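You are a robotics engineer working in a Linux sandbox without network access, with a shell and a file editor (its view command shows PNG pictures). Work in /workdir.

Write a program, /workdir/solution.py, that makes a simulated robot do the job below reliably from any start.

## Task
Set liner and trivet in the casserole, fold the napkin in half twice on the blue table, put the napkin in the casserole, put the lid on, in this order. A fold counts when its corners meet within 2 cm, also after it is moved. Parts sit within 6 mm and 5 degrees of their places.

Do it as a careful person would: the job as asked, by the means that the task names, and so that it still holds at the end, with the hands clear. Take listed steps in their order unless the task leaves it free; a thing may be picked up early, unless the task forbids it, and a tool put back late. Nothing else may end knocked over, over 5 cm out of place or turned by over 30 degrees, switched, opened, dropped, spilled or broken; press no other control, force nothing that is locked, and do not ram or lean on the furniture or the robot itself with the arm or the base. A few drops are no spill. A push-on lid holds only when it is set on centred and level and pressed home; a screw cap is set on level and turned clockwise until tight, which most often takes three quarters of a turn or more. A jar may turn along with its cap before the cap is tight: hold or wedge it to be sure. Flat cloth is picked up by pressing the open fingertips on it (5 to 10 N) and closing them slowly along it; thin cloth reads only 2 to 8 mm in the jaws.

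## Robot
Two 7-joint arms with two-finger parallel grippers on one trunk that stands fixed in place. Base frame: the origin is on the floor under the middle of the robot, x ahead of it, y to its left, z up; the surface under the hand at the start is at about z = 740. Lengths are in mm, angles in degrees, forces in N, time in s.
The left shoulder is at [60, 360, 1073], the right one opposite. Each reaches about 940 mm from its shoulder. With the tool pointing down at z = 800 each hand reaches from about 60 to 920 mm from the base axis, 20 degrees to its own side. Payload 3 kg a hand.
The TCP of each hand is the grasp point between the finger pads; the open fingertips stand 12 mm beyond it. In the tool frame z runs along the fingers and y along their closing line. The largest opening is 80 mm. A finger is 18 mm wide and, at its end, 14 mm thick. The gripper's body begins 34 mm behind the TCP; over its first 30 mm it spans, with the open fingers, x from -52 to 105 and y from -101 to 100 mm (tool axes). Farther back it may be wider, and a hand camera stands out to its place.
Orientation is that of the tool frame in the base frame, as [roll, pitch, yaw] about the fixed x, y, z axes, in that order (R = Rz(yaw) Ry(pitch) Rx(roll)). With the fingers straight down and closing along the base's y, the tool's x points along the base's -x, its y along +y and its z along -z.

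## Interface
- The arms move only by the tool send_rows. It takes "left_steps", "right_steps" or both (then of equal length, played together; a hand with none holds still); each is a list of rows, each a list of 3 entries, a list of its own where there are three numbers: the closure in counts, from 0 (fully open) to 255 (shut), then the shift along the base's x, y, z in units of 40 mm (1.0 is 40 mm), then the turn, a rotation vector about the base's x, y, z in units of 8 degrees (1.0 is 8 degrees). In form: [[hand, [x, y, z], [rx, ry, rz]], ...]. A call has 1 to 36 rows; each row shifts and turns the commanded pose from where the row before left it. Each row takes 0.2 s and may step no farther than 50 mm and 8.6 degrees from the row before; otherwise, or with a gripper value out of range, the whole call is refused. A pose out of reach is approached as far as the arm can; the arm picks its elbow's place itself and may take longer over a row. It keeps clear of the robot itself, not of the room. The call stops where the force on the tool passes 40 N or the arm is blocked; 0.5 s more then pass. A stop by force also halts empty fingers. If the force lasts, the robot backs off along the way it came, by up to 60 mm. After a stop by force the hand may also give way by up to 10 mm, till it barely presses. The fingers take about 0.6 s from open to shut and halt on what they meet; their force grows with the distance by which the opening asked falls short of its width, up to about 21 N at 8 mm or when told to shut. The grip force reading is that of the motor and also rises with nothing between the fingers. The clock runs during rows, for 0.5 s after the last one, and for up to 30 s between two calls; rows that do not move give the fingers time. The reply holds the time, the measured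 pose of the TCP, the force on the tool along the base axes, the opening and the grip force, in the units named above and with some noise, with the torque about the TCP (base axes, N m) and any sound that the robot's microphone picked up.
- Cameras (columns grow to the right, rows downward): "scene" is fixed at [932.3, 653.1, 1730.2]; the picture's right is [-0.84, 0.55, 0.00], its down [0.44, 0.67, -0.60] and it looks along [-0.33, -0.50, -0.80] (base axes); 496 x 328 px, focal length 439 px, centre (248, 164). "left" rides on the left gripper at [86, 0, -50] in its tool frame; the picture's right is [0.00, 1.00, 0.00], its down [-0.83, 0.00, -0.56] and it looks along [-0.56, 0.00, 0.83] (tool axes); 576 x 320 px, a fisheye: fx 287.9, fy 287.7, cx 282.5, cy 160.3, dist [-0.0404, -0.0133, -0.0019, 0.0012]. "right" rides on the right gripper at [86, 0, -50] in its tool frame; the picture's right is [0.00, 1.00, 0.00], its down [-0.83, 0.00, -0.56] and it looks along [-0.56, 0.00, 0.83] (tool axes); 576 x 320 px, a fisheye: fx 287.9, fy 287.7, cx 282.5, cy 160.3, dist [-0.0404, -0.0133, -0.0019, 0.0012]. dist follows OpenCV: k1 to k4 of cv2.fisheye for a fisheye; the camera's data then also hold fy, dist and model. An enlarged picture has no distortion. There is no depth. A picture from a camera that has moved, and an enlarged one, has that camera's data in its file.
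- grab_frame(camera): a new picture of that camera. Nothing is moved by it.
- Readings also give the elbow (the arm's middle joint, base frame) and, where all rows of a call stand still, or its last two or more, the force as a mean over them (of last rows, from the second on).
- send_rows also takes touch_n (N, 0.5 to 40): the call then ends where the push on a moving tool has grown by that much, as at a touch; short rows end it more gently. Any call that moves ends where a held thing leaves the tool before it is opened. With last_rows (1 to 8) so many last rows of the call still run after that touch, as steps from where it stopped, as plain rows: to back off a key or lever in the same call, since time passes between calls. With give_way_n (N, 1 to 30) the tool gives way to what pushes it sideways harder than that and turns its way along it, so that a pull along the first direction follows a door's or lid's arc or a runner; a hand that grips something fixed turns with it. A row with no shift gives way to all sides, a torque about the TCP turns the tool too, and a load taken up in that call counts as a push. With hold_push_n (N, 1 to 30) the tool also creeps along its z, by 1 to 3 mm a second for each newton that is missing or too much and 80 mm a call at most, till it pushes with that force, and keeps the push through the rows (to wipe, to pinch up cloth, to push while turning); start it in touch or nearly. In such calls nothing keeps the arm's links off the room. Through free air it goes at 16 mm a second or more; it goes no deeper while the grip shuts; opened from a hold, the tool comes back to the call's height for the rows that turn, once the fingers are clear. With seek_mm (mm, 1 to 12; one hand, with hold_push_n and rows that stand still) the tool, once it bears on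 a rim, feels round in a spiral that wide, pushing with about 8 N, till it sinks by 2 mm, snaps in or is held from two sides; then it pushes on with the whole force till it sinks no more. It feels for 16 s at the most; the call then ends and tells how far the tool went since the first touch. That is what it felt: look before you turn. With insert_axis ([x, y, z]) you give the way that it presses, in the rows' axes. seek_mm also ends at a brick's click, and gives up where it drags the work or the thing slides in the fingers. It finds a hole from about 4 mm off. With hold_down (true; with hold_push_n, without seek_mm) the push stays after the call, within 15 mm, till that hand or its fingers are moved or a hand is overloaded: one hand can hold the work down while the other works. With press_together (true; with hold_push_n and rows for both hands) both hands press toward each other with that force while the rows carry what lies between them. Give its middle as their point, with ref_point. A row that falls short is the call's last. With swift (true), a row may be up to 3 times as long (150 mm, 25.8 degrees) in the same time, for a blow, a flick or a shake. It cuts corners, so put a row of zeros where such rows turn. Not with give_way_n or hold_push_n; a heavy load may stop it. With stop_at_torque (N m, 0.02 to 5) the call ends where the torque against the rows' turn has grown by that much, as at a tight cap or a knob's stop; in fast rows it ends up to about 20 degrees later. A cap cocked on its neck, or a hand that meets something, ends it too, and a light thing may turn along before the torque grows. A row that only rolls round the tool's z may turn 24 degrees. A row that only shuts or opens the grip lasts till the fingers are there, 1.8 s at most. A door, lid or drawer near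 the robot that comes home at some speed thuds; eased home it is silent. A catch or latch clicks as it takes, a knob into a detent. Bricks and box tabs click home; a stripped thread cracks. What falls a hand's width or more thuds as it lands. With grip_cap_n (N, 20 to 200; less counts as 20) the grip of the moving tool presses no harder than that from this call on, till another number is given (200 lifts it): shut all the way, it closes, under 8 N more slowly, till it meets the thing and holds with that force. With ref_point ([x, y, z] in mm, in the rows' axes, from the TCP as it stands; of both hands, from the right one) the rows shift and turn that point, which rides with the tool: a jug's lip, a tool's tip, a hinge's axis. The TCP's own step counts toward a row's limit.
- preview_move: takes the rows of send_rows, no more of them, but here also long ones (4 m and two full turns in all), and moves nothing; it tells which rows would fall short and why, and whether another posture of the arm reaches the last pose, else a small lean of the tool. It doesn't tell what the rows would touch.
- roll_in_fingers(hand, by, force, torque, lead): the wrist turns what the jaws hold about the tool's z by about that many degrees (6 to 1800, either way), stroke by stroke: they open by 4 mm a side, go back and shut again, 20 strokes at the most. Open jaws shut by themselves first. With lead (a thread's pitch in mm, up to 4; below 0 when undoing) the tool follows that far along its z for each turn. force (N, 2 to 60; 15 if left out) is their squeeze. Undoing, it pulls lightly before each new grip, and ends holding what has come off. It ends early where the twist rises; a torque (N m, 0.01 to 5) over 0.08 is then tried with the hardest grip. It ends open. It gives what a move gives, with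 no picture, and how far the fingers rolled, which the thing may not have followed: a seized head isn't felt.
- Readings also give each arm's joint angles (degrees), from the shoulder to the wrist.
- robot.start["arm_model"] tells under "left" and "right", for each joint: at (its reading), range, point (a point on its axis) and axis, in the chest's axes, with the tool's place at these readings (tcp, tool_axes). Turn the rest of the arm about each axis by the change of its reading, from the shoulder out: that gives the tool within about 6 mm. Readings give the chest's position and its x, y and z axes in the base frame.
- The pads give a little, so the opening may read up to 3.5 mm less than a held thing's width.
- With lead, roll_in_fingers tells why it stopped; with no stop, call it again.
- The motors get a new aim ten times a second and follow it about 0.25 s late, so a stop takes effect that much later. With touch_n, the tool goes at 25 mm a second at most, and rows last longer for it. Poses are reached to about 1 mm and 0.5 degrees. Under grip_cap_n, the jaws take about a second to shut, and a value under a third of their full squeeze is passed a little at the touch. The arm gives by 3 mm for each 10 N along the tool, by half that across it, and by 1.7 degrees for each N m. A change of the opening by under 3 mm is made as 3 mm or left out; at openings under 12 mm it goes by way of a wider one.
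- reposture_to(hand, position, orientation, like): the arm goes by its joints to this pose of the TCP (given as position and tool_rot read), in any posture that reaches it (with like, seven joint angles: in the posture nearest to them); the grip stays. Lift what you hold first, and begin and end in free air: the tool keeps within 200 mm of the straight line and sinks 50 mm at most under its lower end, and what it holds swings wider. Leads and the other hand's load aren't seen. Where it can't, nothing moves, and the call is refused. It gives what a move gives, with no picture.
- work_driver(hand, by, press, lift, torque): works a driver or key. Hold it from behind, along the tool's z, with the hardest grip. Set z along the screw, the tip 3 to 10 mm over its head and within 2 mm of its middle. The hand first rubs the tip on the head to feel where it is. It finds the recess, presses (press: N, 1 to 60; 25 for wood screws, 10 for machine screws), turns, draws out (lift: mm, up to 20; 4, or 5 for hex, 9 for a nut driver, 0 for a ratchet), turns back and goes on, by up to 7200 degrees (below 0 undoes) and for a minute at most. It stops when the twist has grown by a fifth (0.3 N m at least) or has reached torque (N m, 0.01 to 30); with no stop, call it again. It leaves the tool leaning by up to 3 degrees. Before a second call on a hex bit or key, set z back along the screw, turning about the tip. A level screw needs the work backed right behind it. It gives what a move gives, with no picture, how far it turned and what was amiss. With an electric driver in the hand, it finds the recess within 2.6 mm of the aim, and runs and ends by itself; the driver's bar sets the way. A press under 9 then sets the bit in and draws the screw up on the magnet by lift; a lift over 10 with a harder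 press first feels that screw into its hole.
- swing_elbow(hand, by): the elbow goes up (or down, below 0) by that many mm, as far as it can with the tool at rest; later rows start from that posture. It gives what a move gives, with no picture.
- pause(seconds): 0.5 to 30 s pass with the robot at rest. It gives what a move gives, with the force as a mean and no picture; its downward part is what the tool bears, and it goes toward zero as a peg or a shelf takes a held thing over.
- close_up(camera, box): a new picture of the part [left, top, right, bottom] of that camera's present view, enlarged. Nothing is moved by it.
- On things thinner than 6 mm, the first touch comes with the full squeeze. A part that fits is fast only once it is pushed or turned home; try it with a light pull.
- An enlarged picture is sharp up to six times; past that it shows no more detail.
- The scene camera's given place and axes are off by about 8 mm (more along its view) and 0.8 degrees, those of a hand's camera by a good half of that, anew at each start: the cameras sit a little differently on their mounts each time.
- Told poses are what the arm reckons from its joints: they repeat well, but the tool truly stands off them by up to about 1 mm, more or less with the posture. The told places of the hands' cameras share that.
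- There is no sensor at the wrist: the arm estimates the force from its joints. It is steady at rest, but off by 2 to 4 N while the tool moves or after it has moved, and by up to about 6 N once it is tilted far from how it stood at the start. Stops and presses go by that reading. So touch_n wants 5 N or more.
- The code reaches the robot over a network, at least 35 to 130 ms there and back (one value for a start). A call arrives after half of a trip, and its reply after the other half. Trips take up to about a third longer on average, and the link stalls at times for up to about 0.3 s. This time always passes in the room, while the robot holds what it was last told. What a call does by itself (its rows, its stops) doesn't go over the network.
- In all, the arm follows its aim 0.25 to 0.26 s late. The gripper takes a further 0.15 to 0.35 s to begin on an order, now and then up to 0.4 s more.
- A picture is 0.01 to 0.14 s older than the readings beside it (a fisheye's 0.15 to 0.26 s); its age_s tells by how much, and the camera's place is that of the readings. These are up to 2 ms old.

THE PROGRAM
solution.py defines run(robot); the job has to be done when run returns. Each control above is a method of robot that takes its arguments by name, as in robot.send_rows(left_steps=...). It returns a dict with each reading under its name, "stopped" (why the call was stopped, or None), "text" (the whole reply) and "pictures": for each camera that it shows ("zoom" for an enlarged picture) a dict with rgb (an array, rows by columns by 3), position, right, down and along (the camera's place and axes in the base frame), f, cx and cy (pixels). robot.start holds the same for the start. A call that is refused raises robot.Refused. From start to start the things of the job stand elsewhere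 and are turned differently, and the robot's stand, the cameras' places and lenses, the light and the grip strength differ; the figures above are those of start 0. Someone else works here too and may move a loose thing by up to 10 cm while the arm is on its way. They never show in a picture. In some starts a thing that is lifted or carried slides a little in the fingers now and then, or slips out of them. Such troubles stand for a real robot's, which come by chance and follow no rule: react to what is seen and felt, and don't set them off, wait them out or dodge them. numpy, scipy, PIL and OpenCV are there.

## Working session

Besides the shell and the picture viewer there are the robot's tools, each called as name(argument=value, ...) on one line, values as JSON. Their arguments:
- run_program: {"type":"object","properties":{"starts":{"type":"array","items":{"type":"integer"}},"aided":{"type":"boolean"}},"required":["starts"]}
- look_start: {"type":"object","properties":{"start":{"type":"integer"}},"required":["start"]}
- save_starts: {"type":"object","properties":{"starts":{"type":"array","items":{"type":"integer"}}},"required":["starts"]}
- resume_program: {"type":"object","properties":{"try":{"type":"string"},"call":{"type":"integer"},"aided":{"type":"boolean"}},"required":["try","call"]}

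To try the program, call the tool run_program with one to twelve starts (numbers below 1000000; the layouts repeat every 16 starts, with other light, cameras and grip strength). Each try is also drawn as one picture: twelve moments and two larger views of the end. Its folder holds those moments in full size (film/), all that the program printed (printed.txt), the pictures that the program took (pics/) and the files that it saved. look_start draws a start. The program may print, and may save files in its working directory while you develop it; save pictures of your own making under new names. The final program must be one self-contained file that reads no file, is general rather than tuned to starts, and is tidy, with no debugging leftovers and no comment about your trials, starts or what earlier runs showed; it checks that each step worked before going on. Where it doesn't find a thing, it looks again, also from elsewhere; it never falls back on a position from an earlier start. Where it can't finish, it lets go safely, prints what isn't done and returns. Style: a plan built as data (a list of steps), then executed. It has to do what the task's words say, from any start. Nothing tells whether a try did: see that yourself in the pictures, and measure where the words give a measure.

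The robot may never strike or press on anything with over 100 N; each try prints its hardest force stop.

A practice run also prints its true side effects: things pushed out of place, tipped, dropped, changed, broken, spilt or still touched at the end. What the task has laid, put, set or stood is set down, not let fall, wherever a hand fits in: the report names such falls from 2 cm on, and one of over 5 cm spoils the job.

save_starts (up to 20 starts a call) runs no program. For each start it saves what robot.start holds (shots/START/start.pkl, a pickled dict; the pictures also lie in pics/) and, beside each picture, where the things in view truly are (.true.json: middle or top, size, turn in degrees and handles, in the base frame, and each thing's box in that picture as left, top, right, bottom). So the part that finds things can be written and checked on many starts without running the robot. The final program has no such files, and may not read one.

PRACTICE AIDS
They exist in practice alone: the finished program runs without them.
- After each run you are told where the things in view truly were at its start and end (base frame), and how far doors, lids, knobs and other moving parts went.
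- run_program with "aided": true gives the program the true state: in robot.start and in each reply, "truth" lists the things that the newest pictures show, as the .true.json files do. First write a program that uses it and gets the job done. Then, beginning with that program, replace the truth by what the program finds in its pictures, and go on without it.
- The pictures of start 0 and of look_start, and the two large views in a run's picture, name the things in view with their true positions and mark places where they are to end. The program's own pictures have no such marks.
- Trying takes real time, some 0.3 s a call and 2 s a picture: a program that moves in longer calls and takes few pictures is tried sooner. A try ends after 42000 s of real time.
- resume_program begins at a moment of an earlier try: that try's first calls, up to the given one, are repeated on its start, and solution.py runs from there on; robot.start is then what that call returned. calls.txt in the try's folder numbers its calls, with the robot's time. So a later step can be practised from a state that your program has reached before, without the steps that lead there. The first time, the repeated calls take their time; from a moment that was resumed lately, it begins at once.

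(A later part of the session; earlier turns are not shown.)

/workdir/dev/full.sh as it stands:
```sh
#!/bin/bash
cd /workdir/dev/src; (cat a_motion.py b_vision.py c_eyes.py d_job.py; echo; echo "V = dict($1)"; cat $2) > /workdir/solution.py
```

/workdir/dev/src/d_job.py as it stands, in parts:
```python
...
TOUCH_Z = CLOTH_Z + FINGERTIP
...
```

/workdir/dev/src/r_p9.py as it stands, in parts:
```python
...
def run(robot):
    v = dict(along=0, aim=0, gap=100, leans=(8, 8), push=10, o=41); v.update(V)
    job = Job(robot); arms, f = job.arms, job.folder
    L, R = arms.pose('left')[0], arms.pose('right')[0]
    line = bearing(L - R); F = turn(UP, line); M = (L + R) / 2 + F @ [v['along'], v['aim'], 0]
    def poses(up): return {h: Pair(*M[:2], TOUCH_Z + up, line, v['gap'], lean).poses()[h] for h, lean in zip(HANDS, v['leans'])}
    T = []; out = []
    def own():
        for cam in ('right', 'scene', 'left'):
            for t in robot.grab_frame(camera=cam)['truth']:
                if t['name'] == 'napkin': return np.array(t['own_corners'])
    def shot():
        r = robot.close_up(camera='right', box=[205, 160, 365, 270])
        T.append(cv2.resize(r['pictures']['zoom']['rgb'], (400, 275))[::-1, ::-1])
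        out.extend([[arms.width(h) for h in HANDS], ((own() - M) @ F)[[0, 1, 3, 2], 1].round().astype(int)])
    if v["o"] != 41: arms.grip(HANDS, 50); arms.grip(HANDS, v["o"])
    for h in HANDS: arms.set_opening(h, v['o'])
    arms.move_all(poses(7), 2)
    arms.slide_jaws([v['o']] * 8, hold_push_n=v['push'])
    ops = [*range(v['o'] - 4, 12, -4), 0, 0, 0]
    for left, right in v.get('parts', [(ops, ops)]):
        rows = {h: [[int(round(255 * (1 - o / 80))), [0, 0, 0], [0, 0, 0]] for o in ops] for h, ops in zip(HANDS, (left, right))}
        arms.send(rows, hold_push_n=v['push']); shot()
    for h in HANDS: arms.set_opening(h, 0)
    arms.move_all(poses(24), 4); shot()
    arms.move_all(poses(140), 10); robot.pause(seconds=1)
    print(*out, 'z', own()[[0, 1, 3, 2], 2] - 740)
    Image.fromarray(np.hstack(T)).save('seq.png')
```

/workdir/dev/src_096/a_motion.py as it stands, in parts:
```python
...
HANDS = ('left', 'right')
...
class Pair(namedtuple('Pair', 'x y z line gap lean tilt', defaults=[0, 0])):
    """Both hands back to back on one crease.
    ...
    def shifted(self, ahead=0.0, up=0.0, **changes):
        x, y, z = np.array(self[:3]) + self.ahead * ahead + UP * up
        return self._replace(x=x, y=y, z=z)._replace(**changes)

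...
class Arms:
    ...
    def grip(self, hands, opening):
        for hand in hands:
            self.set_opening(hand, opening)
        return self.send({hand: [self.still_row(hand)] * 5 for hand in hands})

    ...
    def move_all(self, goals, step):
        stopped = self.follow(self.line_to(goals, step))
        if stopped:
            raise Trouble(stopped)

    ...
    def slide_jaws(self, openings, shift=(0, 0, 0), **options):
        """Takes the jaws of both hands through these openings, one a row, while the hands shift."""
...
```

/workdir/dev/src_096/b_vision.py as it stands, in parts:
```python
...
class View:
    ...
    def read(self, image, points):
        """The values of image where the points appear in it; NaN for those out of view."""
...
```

resume_program(try="081_start181", call=195, aided=true)

```text
start 181: the program ran to its end; ended at 322 s after 16 calls; force stops 0; side effects: roti cloth is still touched; picture: runs/124_start181/film.png
truly, at the start (base frame, mm): casserole middle [504.0, -244.0, 768.0], turned 90.0 degrees; steel liner middle [544.0, -521.0, 767.0], turned -10.0 degrees; steel trivet middle [439.0, 422.0, 750.0], turned -20.0 degrees; napkin middle [520.0, 88.0, 741.0], its own corners [[384.0, 208.0, 741.0], [405.0, -50.0, 743.0], [656.0, -33.0, 743.0], [642.0, 225.0, 742.0]], 100% lying open; blue table top [700.0, -50.0, 740.0], turned -90.0 degrees; casserole top [504.0, -244.0, 756.0], turned 90.0 degrees; casserole lid middle [821.0, 22.0, 763.0], turned -107.0 degrees
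truly, at the end (base frame, mm): casserole middle [503.0, -244.0, 768.0], turned 90.0 degrees; steel liner middle [503.0, -243.0, 775.0], turned -8.0 degrees; steel trivet middle [503.0, -242.0, 762.0], turned -23.0 degrees; napkin middle [526.0, 82.0, 748.0], its own corners [[645.0, 101.0, 741.0], [486.0, -33.0, 741.0], [493.0, -36.0, 743.0], [647.0, 101.0, 743.0]], 43% lying open; blue table top [700.0, -50.0, 740.0], turned -90.0 degrees; casserole top [503.0, -244.0, 756.0], turned 90.0 degrees; casserole lid middle [821.0, 22.0, 763.0], turned -107.0 degrees
z [2.5, 3.1] f [12, 10] w [41.1, 41.1] 
z [2.6, 2.8] f [11, 11] w [27.6, 26.8] [-117.  124. -117.  122.]
z [2.6, 2.8] f [9, 9] w [19.8, 19.2] [-113.  120. -113.  118.]
z [2.6, 2.9] f [11, 9] w [12.0, 12.5] [-108.  117. -110.  114.]
z [2.5, 2.9] f [11, 10] w [3.9, 8.8] [-105.  114. -107.  112.]
z [26.3, 26.0] f [-2, -1] w [3.9, 8.8] [-93. 114. -95. 111.]
```

resume_program(try="083_start20004", call=201, aided=true)

```text
start 20004: the program ran to its end; ended at 357 s after 16 calls; force stops 0; side effects: roti cloth is still touched; picture: runs/125_start20004/film.png
truly, at the start (base frame, mm): casserole middle [492.0, -195.0, 768.0], turned -94.0 degrees; steel liner middle [550.0, -504.0, 767.0], turned 64.0 degrees; steel trivet middle [501.0, 405.0, 750.0], turned -61.0 degrees; napkin middle [520.0, 88.0, 741.0], its own corners [[384.0, 208.0, 741.0], [405.0, -50.0, 743.0], [656.0, -33.0, 743.0], [642.0, 225.0, 742.0]], 100% lying open; blue table top [700.0, -50.0, 740.0], turned -90.0 degrees; casserole top [492.0, -195.0, 756.0], turned -94.0 degrees; casserole lid middle [867.0, 42.0, 763.0], turned 65.0 degrees
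truly, at the end (base frame, mm): casserole middle [492.0, -195.0, 768.0], turned -94.0 degrees; steel liner middle [494.0, -194.0, 775.0], turned 67.0 degrees; steel trivet middle [493.0, -193.0, 762.0], turned -61.0 degrees; napkin middle [521.0, 151.0, 749.0], its own corners [[625.0, 225.0, 741.0], [510.0, 37.0, 741.0], [501.0, 25.0, 741.0], [634.0, 182.0, 742.0]], 43% lying open; blue table top [700.0, -50.0, 740.0], turned -90.0 degrees; casserole top [492.0, -195.0, 756.0], turned -94.0 degrees; casserole lid middle [867.0, 42.0, 763.0], turned 65.0 degrees
z [2.8, 2.9] f [12, 9] w [40.8, 41.1] 
z [2.8, 2.9] f [12, 10] w [28.2, 27.5] [-139.  109. -119.  125.]
z [2.8, 2.6] f [11, 9] w [21.4, 19.4] [-135.  105. -116.  121.]
z [2.8, 2.7] f [8, 11] w [12.2, 11.9] [-131.  101. -109.  117.]
z [2.8, 2.7] f [12, 11] w [8.2, 8.2] [-129.   99. -105.  115.]
z [25.9, 26.1] f [-3, 1] w [2.4, 2.4] [-123.   95.  -96.  110.]
```

```bash
cd /workdir/runs; python3 -c "
import cv2,numpy as np
cv2.imwrite('../dev/m.png',np.vstack([cv2.imread(d+'/seq.png')[:190] for d in ('123_start158','124_start181','125_start20004')]))"
```

```text
(no output)
```

View /workdir/dev/m.png

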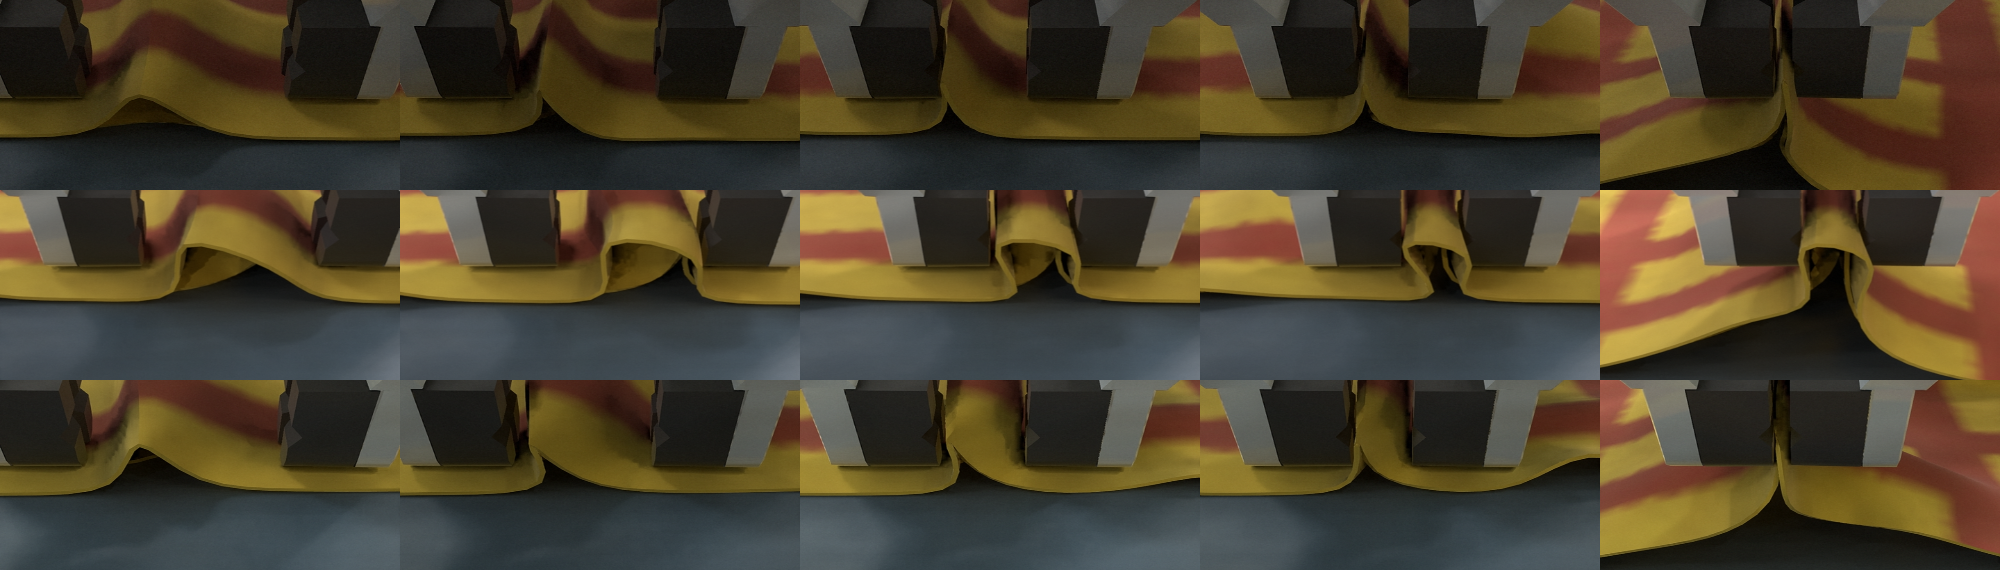

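```bash
cd /workdir/dev; python3 - <<'E'
p='src/r_p9.py'; s=open(p).read()
s=s.replace('''    if v["o"] != 41:''','''    if 'pre' in v:
        al, aim, o, to = v['pre']; P = Pair(*(M + F @ [al, aim, 0])[:2], TOUCH_Z + 7, line, 100, 8)
        arms.move_all(P.poses(), 3); arms.grip(HANDS, o)
        arms.slide_jaws([o] * 8, hold_push_n=v['push'])
        arms.slide_jaws([*range(o - 4, to - 1, -4)], hold_push_n=v['push']); shot()
        arms.slide_jaws([*range(to + 4, o + 1, 4), o, o], hold_push_n=v['push'])
        arms.move_all(P.shifted(up=2).poses(), 3); arms.grip(HANDS, 41); shot()
    if v["o"] != 41:''')
open(p,'w').write(s)
E
./full.sh 'pre=(7,3.5,31,15)' r_p9.py
```

```text
(no output)
```

resume_program(try="081_start181", call=194, aided=true)

```text
start 181: the program ran to its end; ended at 340 s after 24 calls; force stops 0; side effects: roti cloth is still touched; picture: runs/126_start181/film.png
truly, at the start (base frame, mm): casserole middle [504.0, -244.0, 768.0], turned 90.0 degrees; steel liner middle [544.0, -521.0, 767.0], turned -10.0 degrees; steel trivet middle [439.0, 422.0, 750.0], turned -20.0 degrees; napkin middle [520.0, 88.0, 741.0], its own corners [[384.0, 208.0, 741.0], [405.0, -50.0, 743.0], [656.0, -33.0, 743.0], [642.0, 225.0, 742.0]], 100% lying open; blue table top [700.0, -50.0, 740.0], turned -90.0 degrees; casserole top [504.0, -244.0, 756.0], turned 90.0 degrees; casserole lid middle [821.0, 22.0, 763.0], turned -107.0 degrees
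truly, at the end (base frame, mm): casserole middle [503.0, -244.0, 768.0], turned 90.0 degrees; steel liner middle [503.0, -243.0, 775.0], turned -8.0 degrees; steel trivet middle [503.0, -242.0, 762.0], turned -23.0 degrees; napkin middle [528.0, 85.0, 824.0], its own corners [[565.0, 46.0, 755.0], [560.0, 46.0, 754.0], [566.0, 34.0, 768.0], [579.0, 39.0, 778.0]], 7% lying open; blue table top [700.0, -50.0, 740.0], turned -90.0 degrees; casserole top [503.0, -244.0, 756.0], turned 90.0 degrees; casserole lid middle [821.0, 22.0, 763.0], turned -107.0 degrees
[13.8, 13.8] [-122  122 -120  120] [41.1, 41.1] [-125  132 -124  130] [4.2, 2.6] [-110  113 -105  110] [3.9, 2.3] [-108  114  -94  109] z [15. 14. 38. 28.]
```

resume_program(try="069_start158", call=183, aided=true)

```text
start 158: the program ran to its end; ended at 350 s after 24 calls; force stops 0; side effects: roti cloth is still touched; picture: runs/127_start158/film.png
truly, at the start (base frame, mm): casserole middle [563.0, -42.0, 768.0], turned -86.0 degrees; steel liner middle [593.0, -367.0, 767.0], turned 60.0 degrees; steel trivet middle [511.0, 587.0, 750.0], turned 79.0 degrees; napkin middle [545.0, 233.0, 741.0], its own corners [[408.0, 352.0, 741.0], [431.0, 94.0, 742.0], [682.0, 113.0, 743.0], [666.0, 371.0, 742.0]], 100% lying open; blue table top [750.0, 100.0, 740.0], turned -90.0 degrees; casserole top [563.0, -42.0, 756.0], turned -86.0 degrees; casserole lid middle [882.0, 107.0, 763.0], turned -92.0 degrees
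truly, at the end (base frame, mm): casserole middle [563.0, -42.0, 768.0], turned -86.0 degrees; steel liner middle [564.0, -42.0, 775.0], turned 60.0 degrees; steel trivet middle [564.0, -41.0, 762.0], turned 81.0 degrees; napkin middle [543.0, 259.0, 825.0], its own corners [[590.0, 224.0, 760.0], [577.0, 219.0, 758.0], [578.0, 208.0, 768.0], [602.0, 218.0, 779.0]], 7% lying open; blue table top [750.0, 100.0, 740.0], turned -90.0 degrees; casserole top [563.0, -42.0, 756.0], turned -86.0 degrees; casserole lid middle [882.0, 107.0, 763.0], turned -92.0 degrees
[14.4, 14.7] [-121  123 -121  122] [40.6, 41.6] [-125  133 -124  132] [4.5, 4.5] [-109  113 -107  110] [4.5, 2.2] [-107  113  -95  111] z [20. 18. 39. 28.]
```

```bash
cd /workdir/dev; ./full.sh 'pre=(4.5,3.5,31,15)' r_p9.py
```

```text
(no output)
```

resume_program(try="096_start3006", call=187, aided=true)

```text
start 3006: the program ran to its end; ended at 356 s after 24 calls; force stops 0; side effects: roti cloth is still touched; picture: runs/128_start3006/film.png
truly, at the start (base frame, mm): casserole middle [563.0, -42.0, 768.0], turned -86.0 degrees; steel liner middle [593.0, -367.0, 767.0], turned 60.0 degrees; steel trivet middle [511.0, 587.0, 750.0], turned 79.0 degrees; napkin middle [545.0, 233.0, 741.0], its own corners [[408.0, 352.0, 741.0], [431.0, 94.0, 742.0], [682.0, 113.0, 743.0], [666.0, 371.0, 742.0]], 100% lying open; blue table top [750.0, 100.0, 740.0], turned -90.0 degrees; casserole top [563.0, -42.0, 756.0], turned -86.0 degrees; casserole lid middle [882.0, 107.0, 763.0], turned -92.0 degrees
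truly, at the end (base frame, mm): casserole middle [563.0, -42.0, 768.0], turned -86.0 degrees; steel liner middle [565.0, -43.0, 775.0], turned 60.0 degrees; steel trivet middle [563.0, -42.0, 762.0], turned 83.0 degrees; napkin middle [534.0, 267.0, 823.0], its own corners [[563.0, 246.0, 742.0], [527.0, 239.0, 741.0], [572.0, 208.0, 770.0], [601.0, 223.0, 778.0]], 9% lying open; blue table top [750.0, 100.0, 740.0], turned -90.0 degrees; casserole top [563.0, -42.0, 756.0], turned -86.0 degrees; casserole lid middle [882.0, 107.0, 763.0], turned -92.0 degrees
[14.8, 15.6] [-120  124 -119  124] [41.2, 40.7] [-123  134 -124  134] [4.6, 9.1] [-107  117 -108  117] [4.4, 8.9] [-97 117 -96 112] z [ 2.  1. 38. 30.]
```

resume_program(try="096_start3011", call=179, aided=true)

```text
start 3011: the program ran to its end; ended at 331 s after 24 calls; force stops 0; side effects: roti cloth is still touched; picture: runs/129_start3011/film.png
truly, at the start (base frame, mm): casserole middle [482.0, -195.0, 768.0], turned -89.0 degrees; steel liner middle [469.0, -516.0, 767.0], turned 132.0 degrees; steel trivet middle [603.0, 375.0, 750.0], turned 15.0 degrees; napkin middle [520.0, 88.0, 741.0], its own corners [[384.0, 208.0, 741.0], [405.0, -50.0, 743.0], [656.0, -33.0, 743.0], [642.0, 225.0, 742.0]], 100% lying open; blue table top [700.0, -50.0, 740.0], turned -90.0 degrees; casserole top [482.0, -195.0, 756.0], turned -89.0 degrees; casserole lid middle [850.0, -39.0, 763.0], turned 21.0 degrees
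truly, at the end (base frame, mm): casserole middle [482.0, -195.0, 768.0], turned -89.0 degrees; steel liner middle [483.0, -194.0, 775.0], turned 127.0 degrees; steel trivet middle [484.0, -192.0, 762.0], turned 14.0 degrees; napkin middle [528.0, 137.0, 827.0], its own corners [[577.0, 106.0, 764.0], [561.0, 88.0, 765.0], [558.0, 78.0, 768.0], [579.0, 104.0, 766.0]], 6% lying open; blue table top [700.0, -50.0, 740.0], turned -90.0 degrees; casserole top [482.0, -195.0, 756.0], turned -89.0 degrees; casserole lid middle [850.0, -39.0, 763.0], turned 21.0 degrees
[13.9, 13.9] [-120  121 -120  121] [41.2, 41.2] [-125  132 -126  132] [4.7, 3.7] [-114  112 -114  111] [4.5, 3.6] [-109  110 -110  110] z [24. 25. 26. 28.]
```

```bash
cd /workdir/dev; ./full.sh 'pre=(4.5,3,31,15),along=2.5,aim=0.5,o=36' r_p9.py
```

```text
(no output)
```

resume_program(try="081_start181", call=194, aided=true)

```text
start 181: the program ran to its end; ended at 342 s after 26 calls; force stops 0; side effects: roti cloth is still touched; picture: runs/130_start181/film.png
truly, at the start (base frame, mm): casserole middle [504.0, -244.0, 768.0], turned 90.0 degrees; steel liner middle [544.0, -521.0, 767.0], turned -10.0 degrees; steel trivet middle [439.0, 422.0, 750.0], turned -20.0 degrees; napkin middle [520.0, 88.0, 741.0], its own corners [[384.0, 208.0, 741.0], [405.0, -50.0, 743.0], [656.0, -33.0, 743.0], [642.0, 225.0, 742.0]], 100% lying open; blue table top [700.0, -50.0, 740.0], turned -90.0 degrees; casserole top [504.0, -244.0, 756.0], turned 90.0 degrees; casserole lid middle [821.0, 22.0, 763.0], turned -107.0 degrees
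truly, at the end (base frame, mm): casserole middle [503.0, -244.0, 768.0], turned 90.0 degrees; steel liner middle [503.0, -243.0, 775.0], turned -8.0 degrees; steel trivet middle [503.0, -242.0, 762.0], turned -23.0 degrees; napkin middle [521.0, 92.0, 821.0], its own corners [[548.0, 77.0, 741.0], [540.0, 65.0, 740.0], [568.0, 41.0, 768.0], [579.0, 56.0, 769.0]], 8% lying open; blue table top [700.0, -50.0, 740.0], turned -90.0 degrees; casserole lid middle [821.0, 22.0, 763.0], turned -107.0 degrees
[13.8, 13.8] [-122  122 -120  119] [41.1, 40.8] [-127  131 -126  129] [6.8, 1.8] [-122  118 -113  111] [2.1, 1.8] [-117  117 -108  110] z [ 1.  0. 29. 28.]
```

resume_program(try="069_start158", call=183, aided=true)

```text
start 158: the program ran to its end; ended at 347 s after 26 calls; force stops 0; side effects: roti cloth is still touched; picture: runs/131_start158/film.png
truly, at the start (base frame, mm): casserole middle [563.0, -42.0, 768.0], turned -86.0 degrees; steel liner middle [593.0, -367.0, 767.0], turned 60.0 degrees; steel trivet middle [511.0, 587.0, 750.0], turned 79.0 degrees; napkin middle [545.0, 233.0, 741.0], its own corners [[408.0, 352.0, 741.0], [431.0, 94.0, 742.0], [682.0, 113.0, 743.0], [666.0, 371.0, 742.0]], 100% lying open; blue table top [750.0, 100.0, 740.0], turned -90.0 degrees; casserole top [563.0, -42.0, 756.0], turned -86.0 degrees; casserole lid middle [882.0, 107.0, 763.0], turned -92.0 degrees
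truly, at the end (base frame, mm): casserole middle [563.0, -42.0, 768.0], turned -86.0 degrees; steel liner middle [564.0, -42.0, 775.0], turned 60.0 degrees; steel trivet middle [564.0, -41.0, 762.0], turned 81.0 degrees; napkin middle [537.0, 267.0, 821.0], its own corners [[562.0, 249.0, 741.0], [548.0, 237.0, 741.0], [584.0, 220.0, 766.0], [602.0, 235.0, 770.0]], 8% lying open; blue table top [750.0, 100.0, 740.0], turned -90.0 degrees; casserole lid middle [882.0, 107.0, 763.0], turned -92.0 degrees
[14.1, 14.1] [-120  124 -120  121] [41.3, 40.6] [-123  134 -123  133] [2.6, 1.9] [-114  115 -113  113] [2.6, 1.9] [-111  116 -108  111] z [ 1.  1. 30. 26.]
```

```bash
cd /workdir/dev; ./full.sh 'pre=(4.5,3,31,15),aim=0.5,o=36' r_p9.py
```

```text
(no output)
```

resume_program(try="096_start3006", call=187, aided=true)

```text
start 3006: the program ran to its end; ended at 355 s after 26 calls; force stops 0; side effects: roti cloth is still touched; picture: runs/132_start3006/film.png
truly, at the start (base frame, mm): casserole middle [563.0, -42.0, 768.0], turned -86.0 degrees; steel liner middle [593.0, -367.0, 767.0], turned 60.0 degrees; steel trivet middle [511.0, 587.0, 750.0], turned 79.0 degrees; napkin middle [545.0, 233.0, 741.0], its own corners [[408.0, 352.0, 741.0], [431.0, 94.0, 742.0], [682.0, 113.0, 743.0], [666.0, 371.0, 742.0]], 100% lying open; blue table top [750.0, 100.0, 740.0], turned -90.0 degrees; casserole top [563.0, -42.0, 756.0], turned -86.0 degrees; casserole lid middle [882.0, 107.0, 763.0], turned -92.0 degrees
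truly, at the end (base frame, mm): casserole middle [563.0, -42.0, 768.0], turned -86.0 degrees; steel liner middle [565.0, -43.0, 775.0], turned 60.0 degrees; steel trivet middle [563.0, -42.0, 762.0], turned 83.0 degrees; napkin middle [536.0, 266.0, 822.0], its own corners [[557.0, 244.0, 741.0], [545.0, 236.0, 741.0], [584.0, 218.0, 767.0], [596.0, 234.0, 768.0]], 8% lying open; blue table top [750.0, 100.0, 740.0], turned -90.0 degrees; casserole lid middle [882.0, 107.0, 763.0], turned -92.0 degrees
[14.1, 14.4] [-121  124 -119  122] [41.0, 41.4] [-125  133 -124  132] [2.3, 1.9] [-113  114 -112  113] [2.3, 1.9] [-112  116 -109  111] z [ 1.  1. 28. 27.]
```

resume_program(try="096_start3011", call=179, aided=true)

```text
start 3011: the program ran to its end; ended at 329 s after 26 calls; force stops 0; side effects: roti cloth is still touched; picture: runs/133_start3011/film.png
truly, at the start (base frame, mm): casserole middle [482.0, -195.0, 768.0], turned -89.0 degrees; steel liner middle [469.0, -516.0, 767.0], turned 132.0 degrees; steel trivet middle [603.0, 375.0, 750.0], turned 15.0 degrees; napkin middle [520.0, 88.0, 741.0], its own corners [[384.0, 208.0, 741.0], [405.0, -50.0, 743.0], [656.0, -33.0, 743.0], [642.0, 225.0, 742.0]], 100% lying open; blue table top [700.0, -50.0, 740.0], turned -90.0 degrees; casserole top [482.0, -195.0, 756.0], turned -89.0 degrees; casserole lid middle [850.0, -39.0, 763.0], turned 21.0 degrees
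truly, at the end (base frame, mm): casserole middle [482.0, -195.0, 768.0], turned -89.0 degrees; steel liner middle [483.0, -194.0, 775.0], turned 127.0 degrees; steel trivet middle [484.0, -192.0, 762.0], turned 14.0 degrees; napkin middle [520.0, 144.0, 821.0], its own corners [[549.0, 138.0, 741.0], [521.0, 111.0, 741.0], [562.0, 90.0, 766.0], [582.0, 107.0, 767.0]], 9% lying open; blue table top [700.0, -50.0, 740.0], turned -90.0 degrees; casserole lid middle [850.0, -39.0, 763.0], turned 21.0 degrees
[13.8, 14.0] [-123  121 -121  119] [41.2, 41.0] [-126  131 -125  131] [2.2, 1.8] [-113  114 -111  112] [2.2, 1.8] [-114  115 -110  110] z [ 1.  1. 27. 26.]
```

resume_program(try="096_start3008", call=212, aided=true)

```text
start 3008: the program ran to its end; ended at 388 s after 26 calls; force stops 0; side effects: roti cloth is still touched; picture: runs/134_start3008/film.png
truly, at the start (base frame, mm): casserole middle [498.0, -149.0, 768.0], turned -96.0 degrees; steel liner middle [669.0, -461.0, 767.0], turned -122.0 degrees; steel trivet middle [554.0, 423.0, 750.0], turned 29.0 degrees; napkin middle [500.0, 133.0, 741.0], its own corners [[367.0, 257.0, 741.0], [380.0, -2.0, 742.0], [632.0, 8.0, 743.0], [626.0, 267.0, 742.0]], 100% lying open; blue table top [700.0, 0.0, 740.0], turned -90.0 degrees; casserole top [498.0, -149.0, 756.0], turned -96.0 degrees; casserole lid middle [856.0, 51.0, 763.0], turned -134.0 degrees
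truly, at the end (base frame, mm): casserole middle [497.0, -149.0, 768.0], turned -96.0 degrees; steel liner middle [496.0, -149.0, 775.0], turned -125.0 degrees; steel trivet middle [496.0, -150.0, 762.0], turned 29.0 degrees; napkin middle [509.0, 182.0, 828.0], its own corners [[554.0, 143.0, 766.0], [548.0, 140.0, 766.0], [548.0, 134.0, 768.0], [564.0, 147.0, 770.0]], 6% lying open; blue table top [700.0, 0.0, 740.0], turned -90.0 degrees; casserole top [497.0, -149.0, 756.0], turned -96.0 degrees; casserole lid middle [856.0, 51.0, 763.0], turned -134.0 degrees
[13.0, 13.3] [-120  121 -121  118] [41.2, 41.5] [-125  133 -127  131] [2.4, 2.5] [-111  114 -113  111] [2.4, 2.5] [-107  109 -108  107] z [26. 26. 30. 28.]
```

```bash
cd /workdir/dev; sed -i 's/arms.grip(HANDS, 50); arms.grip/arms.grip(HANDS, 60); arms.grip/' src/r_p9.py; ./full.sh 'pre=(4.5,0,31,15),along=2.5,aim=3.5,o=49' r_p9.py
```

```text
(no output)
```

resume_program(try="081_start181", call=194, aided=true)

```text
start 181: the program ran to its end; ended at 346 s after 26 calls; force stops 0; side effects: roti cloth is still touched; picture: runs/135_start181/film.png
truly, at the start (base frame, mm): casserole middle [504.0, -244.0, 768.0], turned 90.0 degrees; steel liner middle [544.0, -521.0, 767.0], turned -10.0 degrees; steel trivet middle [439.0, 422.0, 750.0], turned -20.0 degrees; napkin middle [520.0, 88.0, 741.0], its own corners [[384.0, 208.0, 741.0], [405.0, -50.0, 743.0], [656.0, -33.0, 743.0], [642.0, 225.0, 742.0]], 100% lying open; blue table top [700.0, -50.0, 740.0], turned -90.0 degrees; casserole top [504.0, -244.0, 756.0], turned 90.0 degrees; casserole lid middle [821.0, 22.0, 763.0], turned -107.0 degrees
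truly, at the end (base frame, mm): casserole middle [503.0, -244.0, 768.0], turned 90.0 degrees; steel liner middle [503.0, -243.0, 775.0], turned -8.0 degrees; steel trivet middle [503.0, -242.0, 762.0], turned -23.0 degrees; napkin middle [519.0, 93.0, 826.0], its own corners [[549.0, 84.0, 742.0], [541.0, 84.0, 743.0], [560.0, 34.0, 779.0], [567.0, 49.0, 764.0]], 9% lying open; blue table top [700.0, -50.0, 740.0], turned -90.0 degrees; casserole lid middle [821.0, 22.0, 763.0], turned -107.0 degrees
[13.5, 13.8] [-126  118 -125  116] [40.8, 40.8] [-130  128 -129  126] [3.4, 8.6] [-114  109 -113  104] [3.4, 8.6] [-112  110 -112   99] z [ 2.  3. 24. 39.]
```

resume_program(try="069_start158", call=183, aided=true)

```text
start 158: the program ran to its end; ended at 353 s after 26 calls; force stops 0; side effects: roti cloth is still touched; picture: runs/136_start158/film.png
truly, at the start (base frame, mm): casserole middle [563.0, -42.0, 768.0], turned -86.0 degrees; steel liner middle [593.0, -367.0, 767.0], turned 60.0 degrees; steel trivet middle [511.0, 587.0, 750.0], turned 79.0 degrees; napkin middle [545.0, 233.0, 741.0], its own corners [[408.0, 352.0, 741.0], [431.0, 94.0, 742.0], [682.0, 113.0, 743.0], [666.0, 371.0, 742.0]], 100% lying open; blue table top [750.0, 100.0, 740.0], turned -90.0 degrees; casserole top [563.0, -42.0, 756.0], turned -86.0 degrees; casserole lid middle [882.0, 107.0, 763.0], turned -92.0 degrees
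truly, at the end (base frame, mm): casserole middle [563.0, -42.0, 768.0], turned -86.0 degrees; steel liner middle [564.0, -42.0, 775.0], turned 60.0 degrees; steel trivet middle [564.0, -41.0, 762.0], turned 81.0 degrees; napkin middle [535.0, 262.0, 825.0], its own corners [[569.0, 235.0, 748.0], [553.0, 242.0, 742.0], [564.0, 205.0, 768.0], [602.0, 216.0, 783.0]], 9% lying open; blue table top [750.0, 100.0, 740.0], turned -90.0 degrees; casserole lid middle [882.0, 107.0, 763.0], turned -92.0 degrees
[14.1, 14.1] [-123  121 -123  118] [41.3, 40.6] [-126  131 -126  130] [4.2, 9.3] [-109  111 -109  108] [3.8, 9.0] [ -99  119 -100  114] z [ 8.  2. 43. 28.]
```

```bash
cd /workdir/dev; ./full.sh 'pre=(4.5,0,31,15),aim=3.5,o=49' r_p9.py
```

```text
(no output)
```

resume_program(try="096_start3006", call=187, aided=true)

```text
start 3006: the program ran to its end; ended at 356 s after 26 calls; force stops 0; side effects: roti cloth is still touched; picture: runs/137_start3006/film.png
truly, at the start (base frame, mm): casserole middle [563.0, -42.0, 768.0], turned -86.0 degrees; steel liner middle [593.0, -367.0, 767.0], turned 60.0 degrees; steel trivet middle [511.0, 587.0, 750.0], turned 79.0 degrees; napkin middle [545.0, 233.0, 741.0], its own corners [[408.0, 352.0, 741.0], [431.0, 94.0, 742.0], [682.0, 113.0, 743.0], [666.0, 371.0, 742.0]], 100% lying open; blue table top [750.0, 100.0, 740.0], turned -90.0 degrees; casserole top [563.0, -42.0, 756.0], turned -86.0 degrees; casserole lid middle [882.0, 107.0, 763.0], turned -92.0 degrees
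truly, at the end (base frame, mm): casserole middle [563.0, -42.0, 768.0], turned -86.0 degrees; steel liner middle [565.0, -43.0, 775.0], turned 60.0 degrees; steel trivet middle [563.0, -42.0, 762.0], turned 83.0 degrees; napkin middle [532.0, 268.0, 828.0], its own corners [[562.0, 264.0, 742.0], [531.0, 254.0, 743.0], [567.0, 223.0, 768.0], [589.0, 210.0, 780.0]], 8% lying open; blue table top [750.0, 100.0, 740.0], turned -90.0 degrees; casserole lid middle [882.0, 107.0, 763.0], turned -92.0 degrees
[14.6, 14.2] [-125  120 -123  119] [41.0, 41.2] [-128  131 -127  130] [2.5, 9.7] [-108  107 -110  106] [2.5, 9.5] [-98 109 -98 109] z [ 2.  3. 40. 28.]
```

resume_program(try="096_start3011", call=179, aided=true)

```text
start 3011: the program ran to its end; ended at 334 s after 26 calls; force stops 0; side effects: roti cloth is still touched; picture: runs/138_start3011/film.png
truly, at the start (base frame, mm): casserole middle [482.0, -195.0, 768.0], turned -89.0 degrees; steel liner middle [469.0, -516.0, 767.0], turned 132.0 degrees; steel trivet middle [603.0, 375.0, 750.0], turned 15.0 degrees; napkin middle [520.0, 88.0, 741.0], its own corners [[384.0, 208.0, 741.0], [405.0, -50.0, 743.0], [656.0, -33.0, 743.0], [642.0, 225.0, 742.0]], 100% lying open; blue table top [700.0, -50.0, 740.0], turned -90.0 degrees; casserole top [482.0, -195.0, 756.0], turned -89.0 degrees; casserole lid middle [850.0, -39.0, 763.0], turned 21.0 degrees
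truly, at the end (base frame, mm): casserole middle [482.0, -195.0, 768.0], turned -89.0 degrees; steel liner middle [483.0, -194.0, 775.0], turned 127.0 degrees; steel trivet middle [484.0, -192.0, 762.0], turned 14.0 degrees; napkin middle [525.0, 133.0, 829.0], its own corners [[566.0, 87.0, 765.0], [551.0, 88.0, 765.0], [550.0, 81.0, 769.0], [588.0, 90.0, 784.0]], 7% lying open; blue table top [700.0, -50.0, 740.0], turned -90.0 degrees; casserole lid middle [850.0, -39.0, 763.0], turned 21.0 degrees
[13.8, 14.0] [-126  118 -124  116] [41.2, 41.0] [-129  129 -128  128] [3.7, 3.4] [-111  109 -106  107] [3.5, 2.5] [-104  112  -94  110] z [25. 25. 44. 29.]
```

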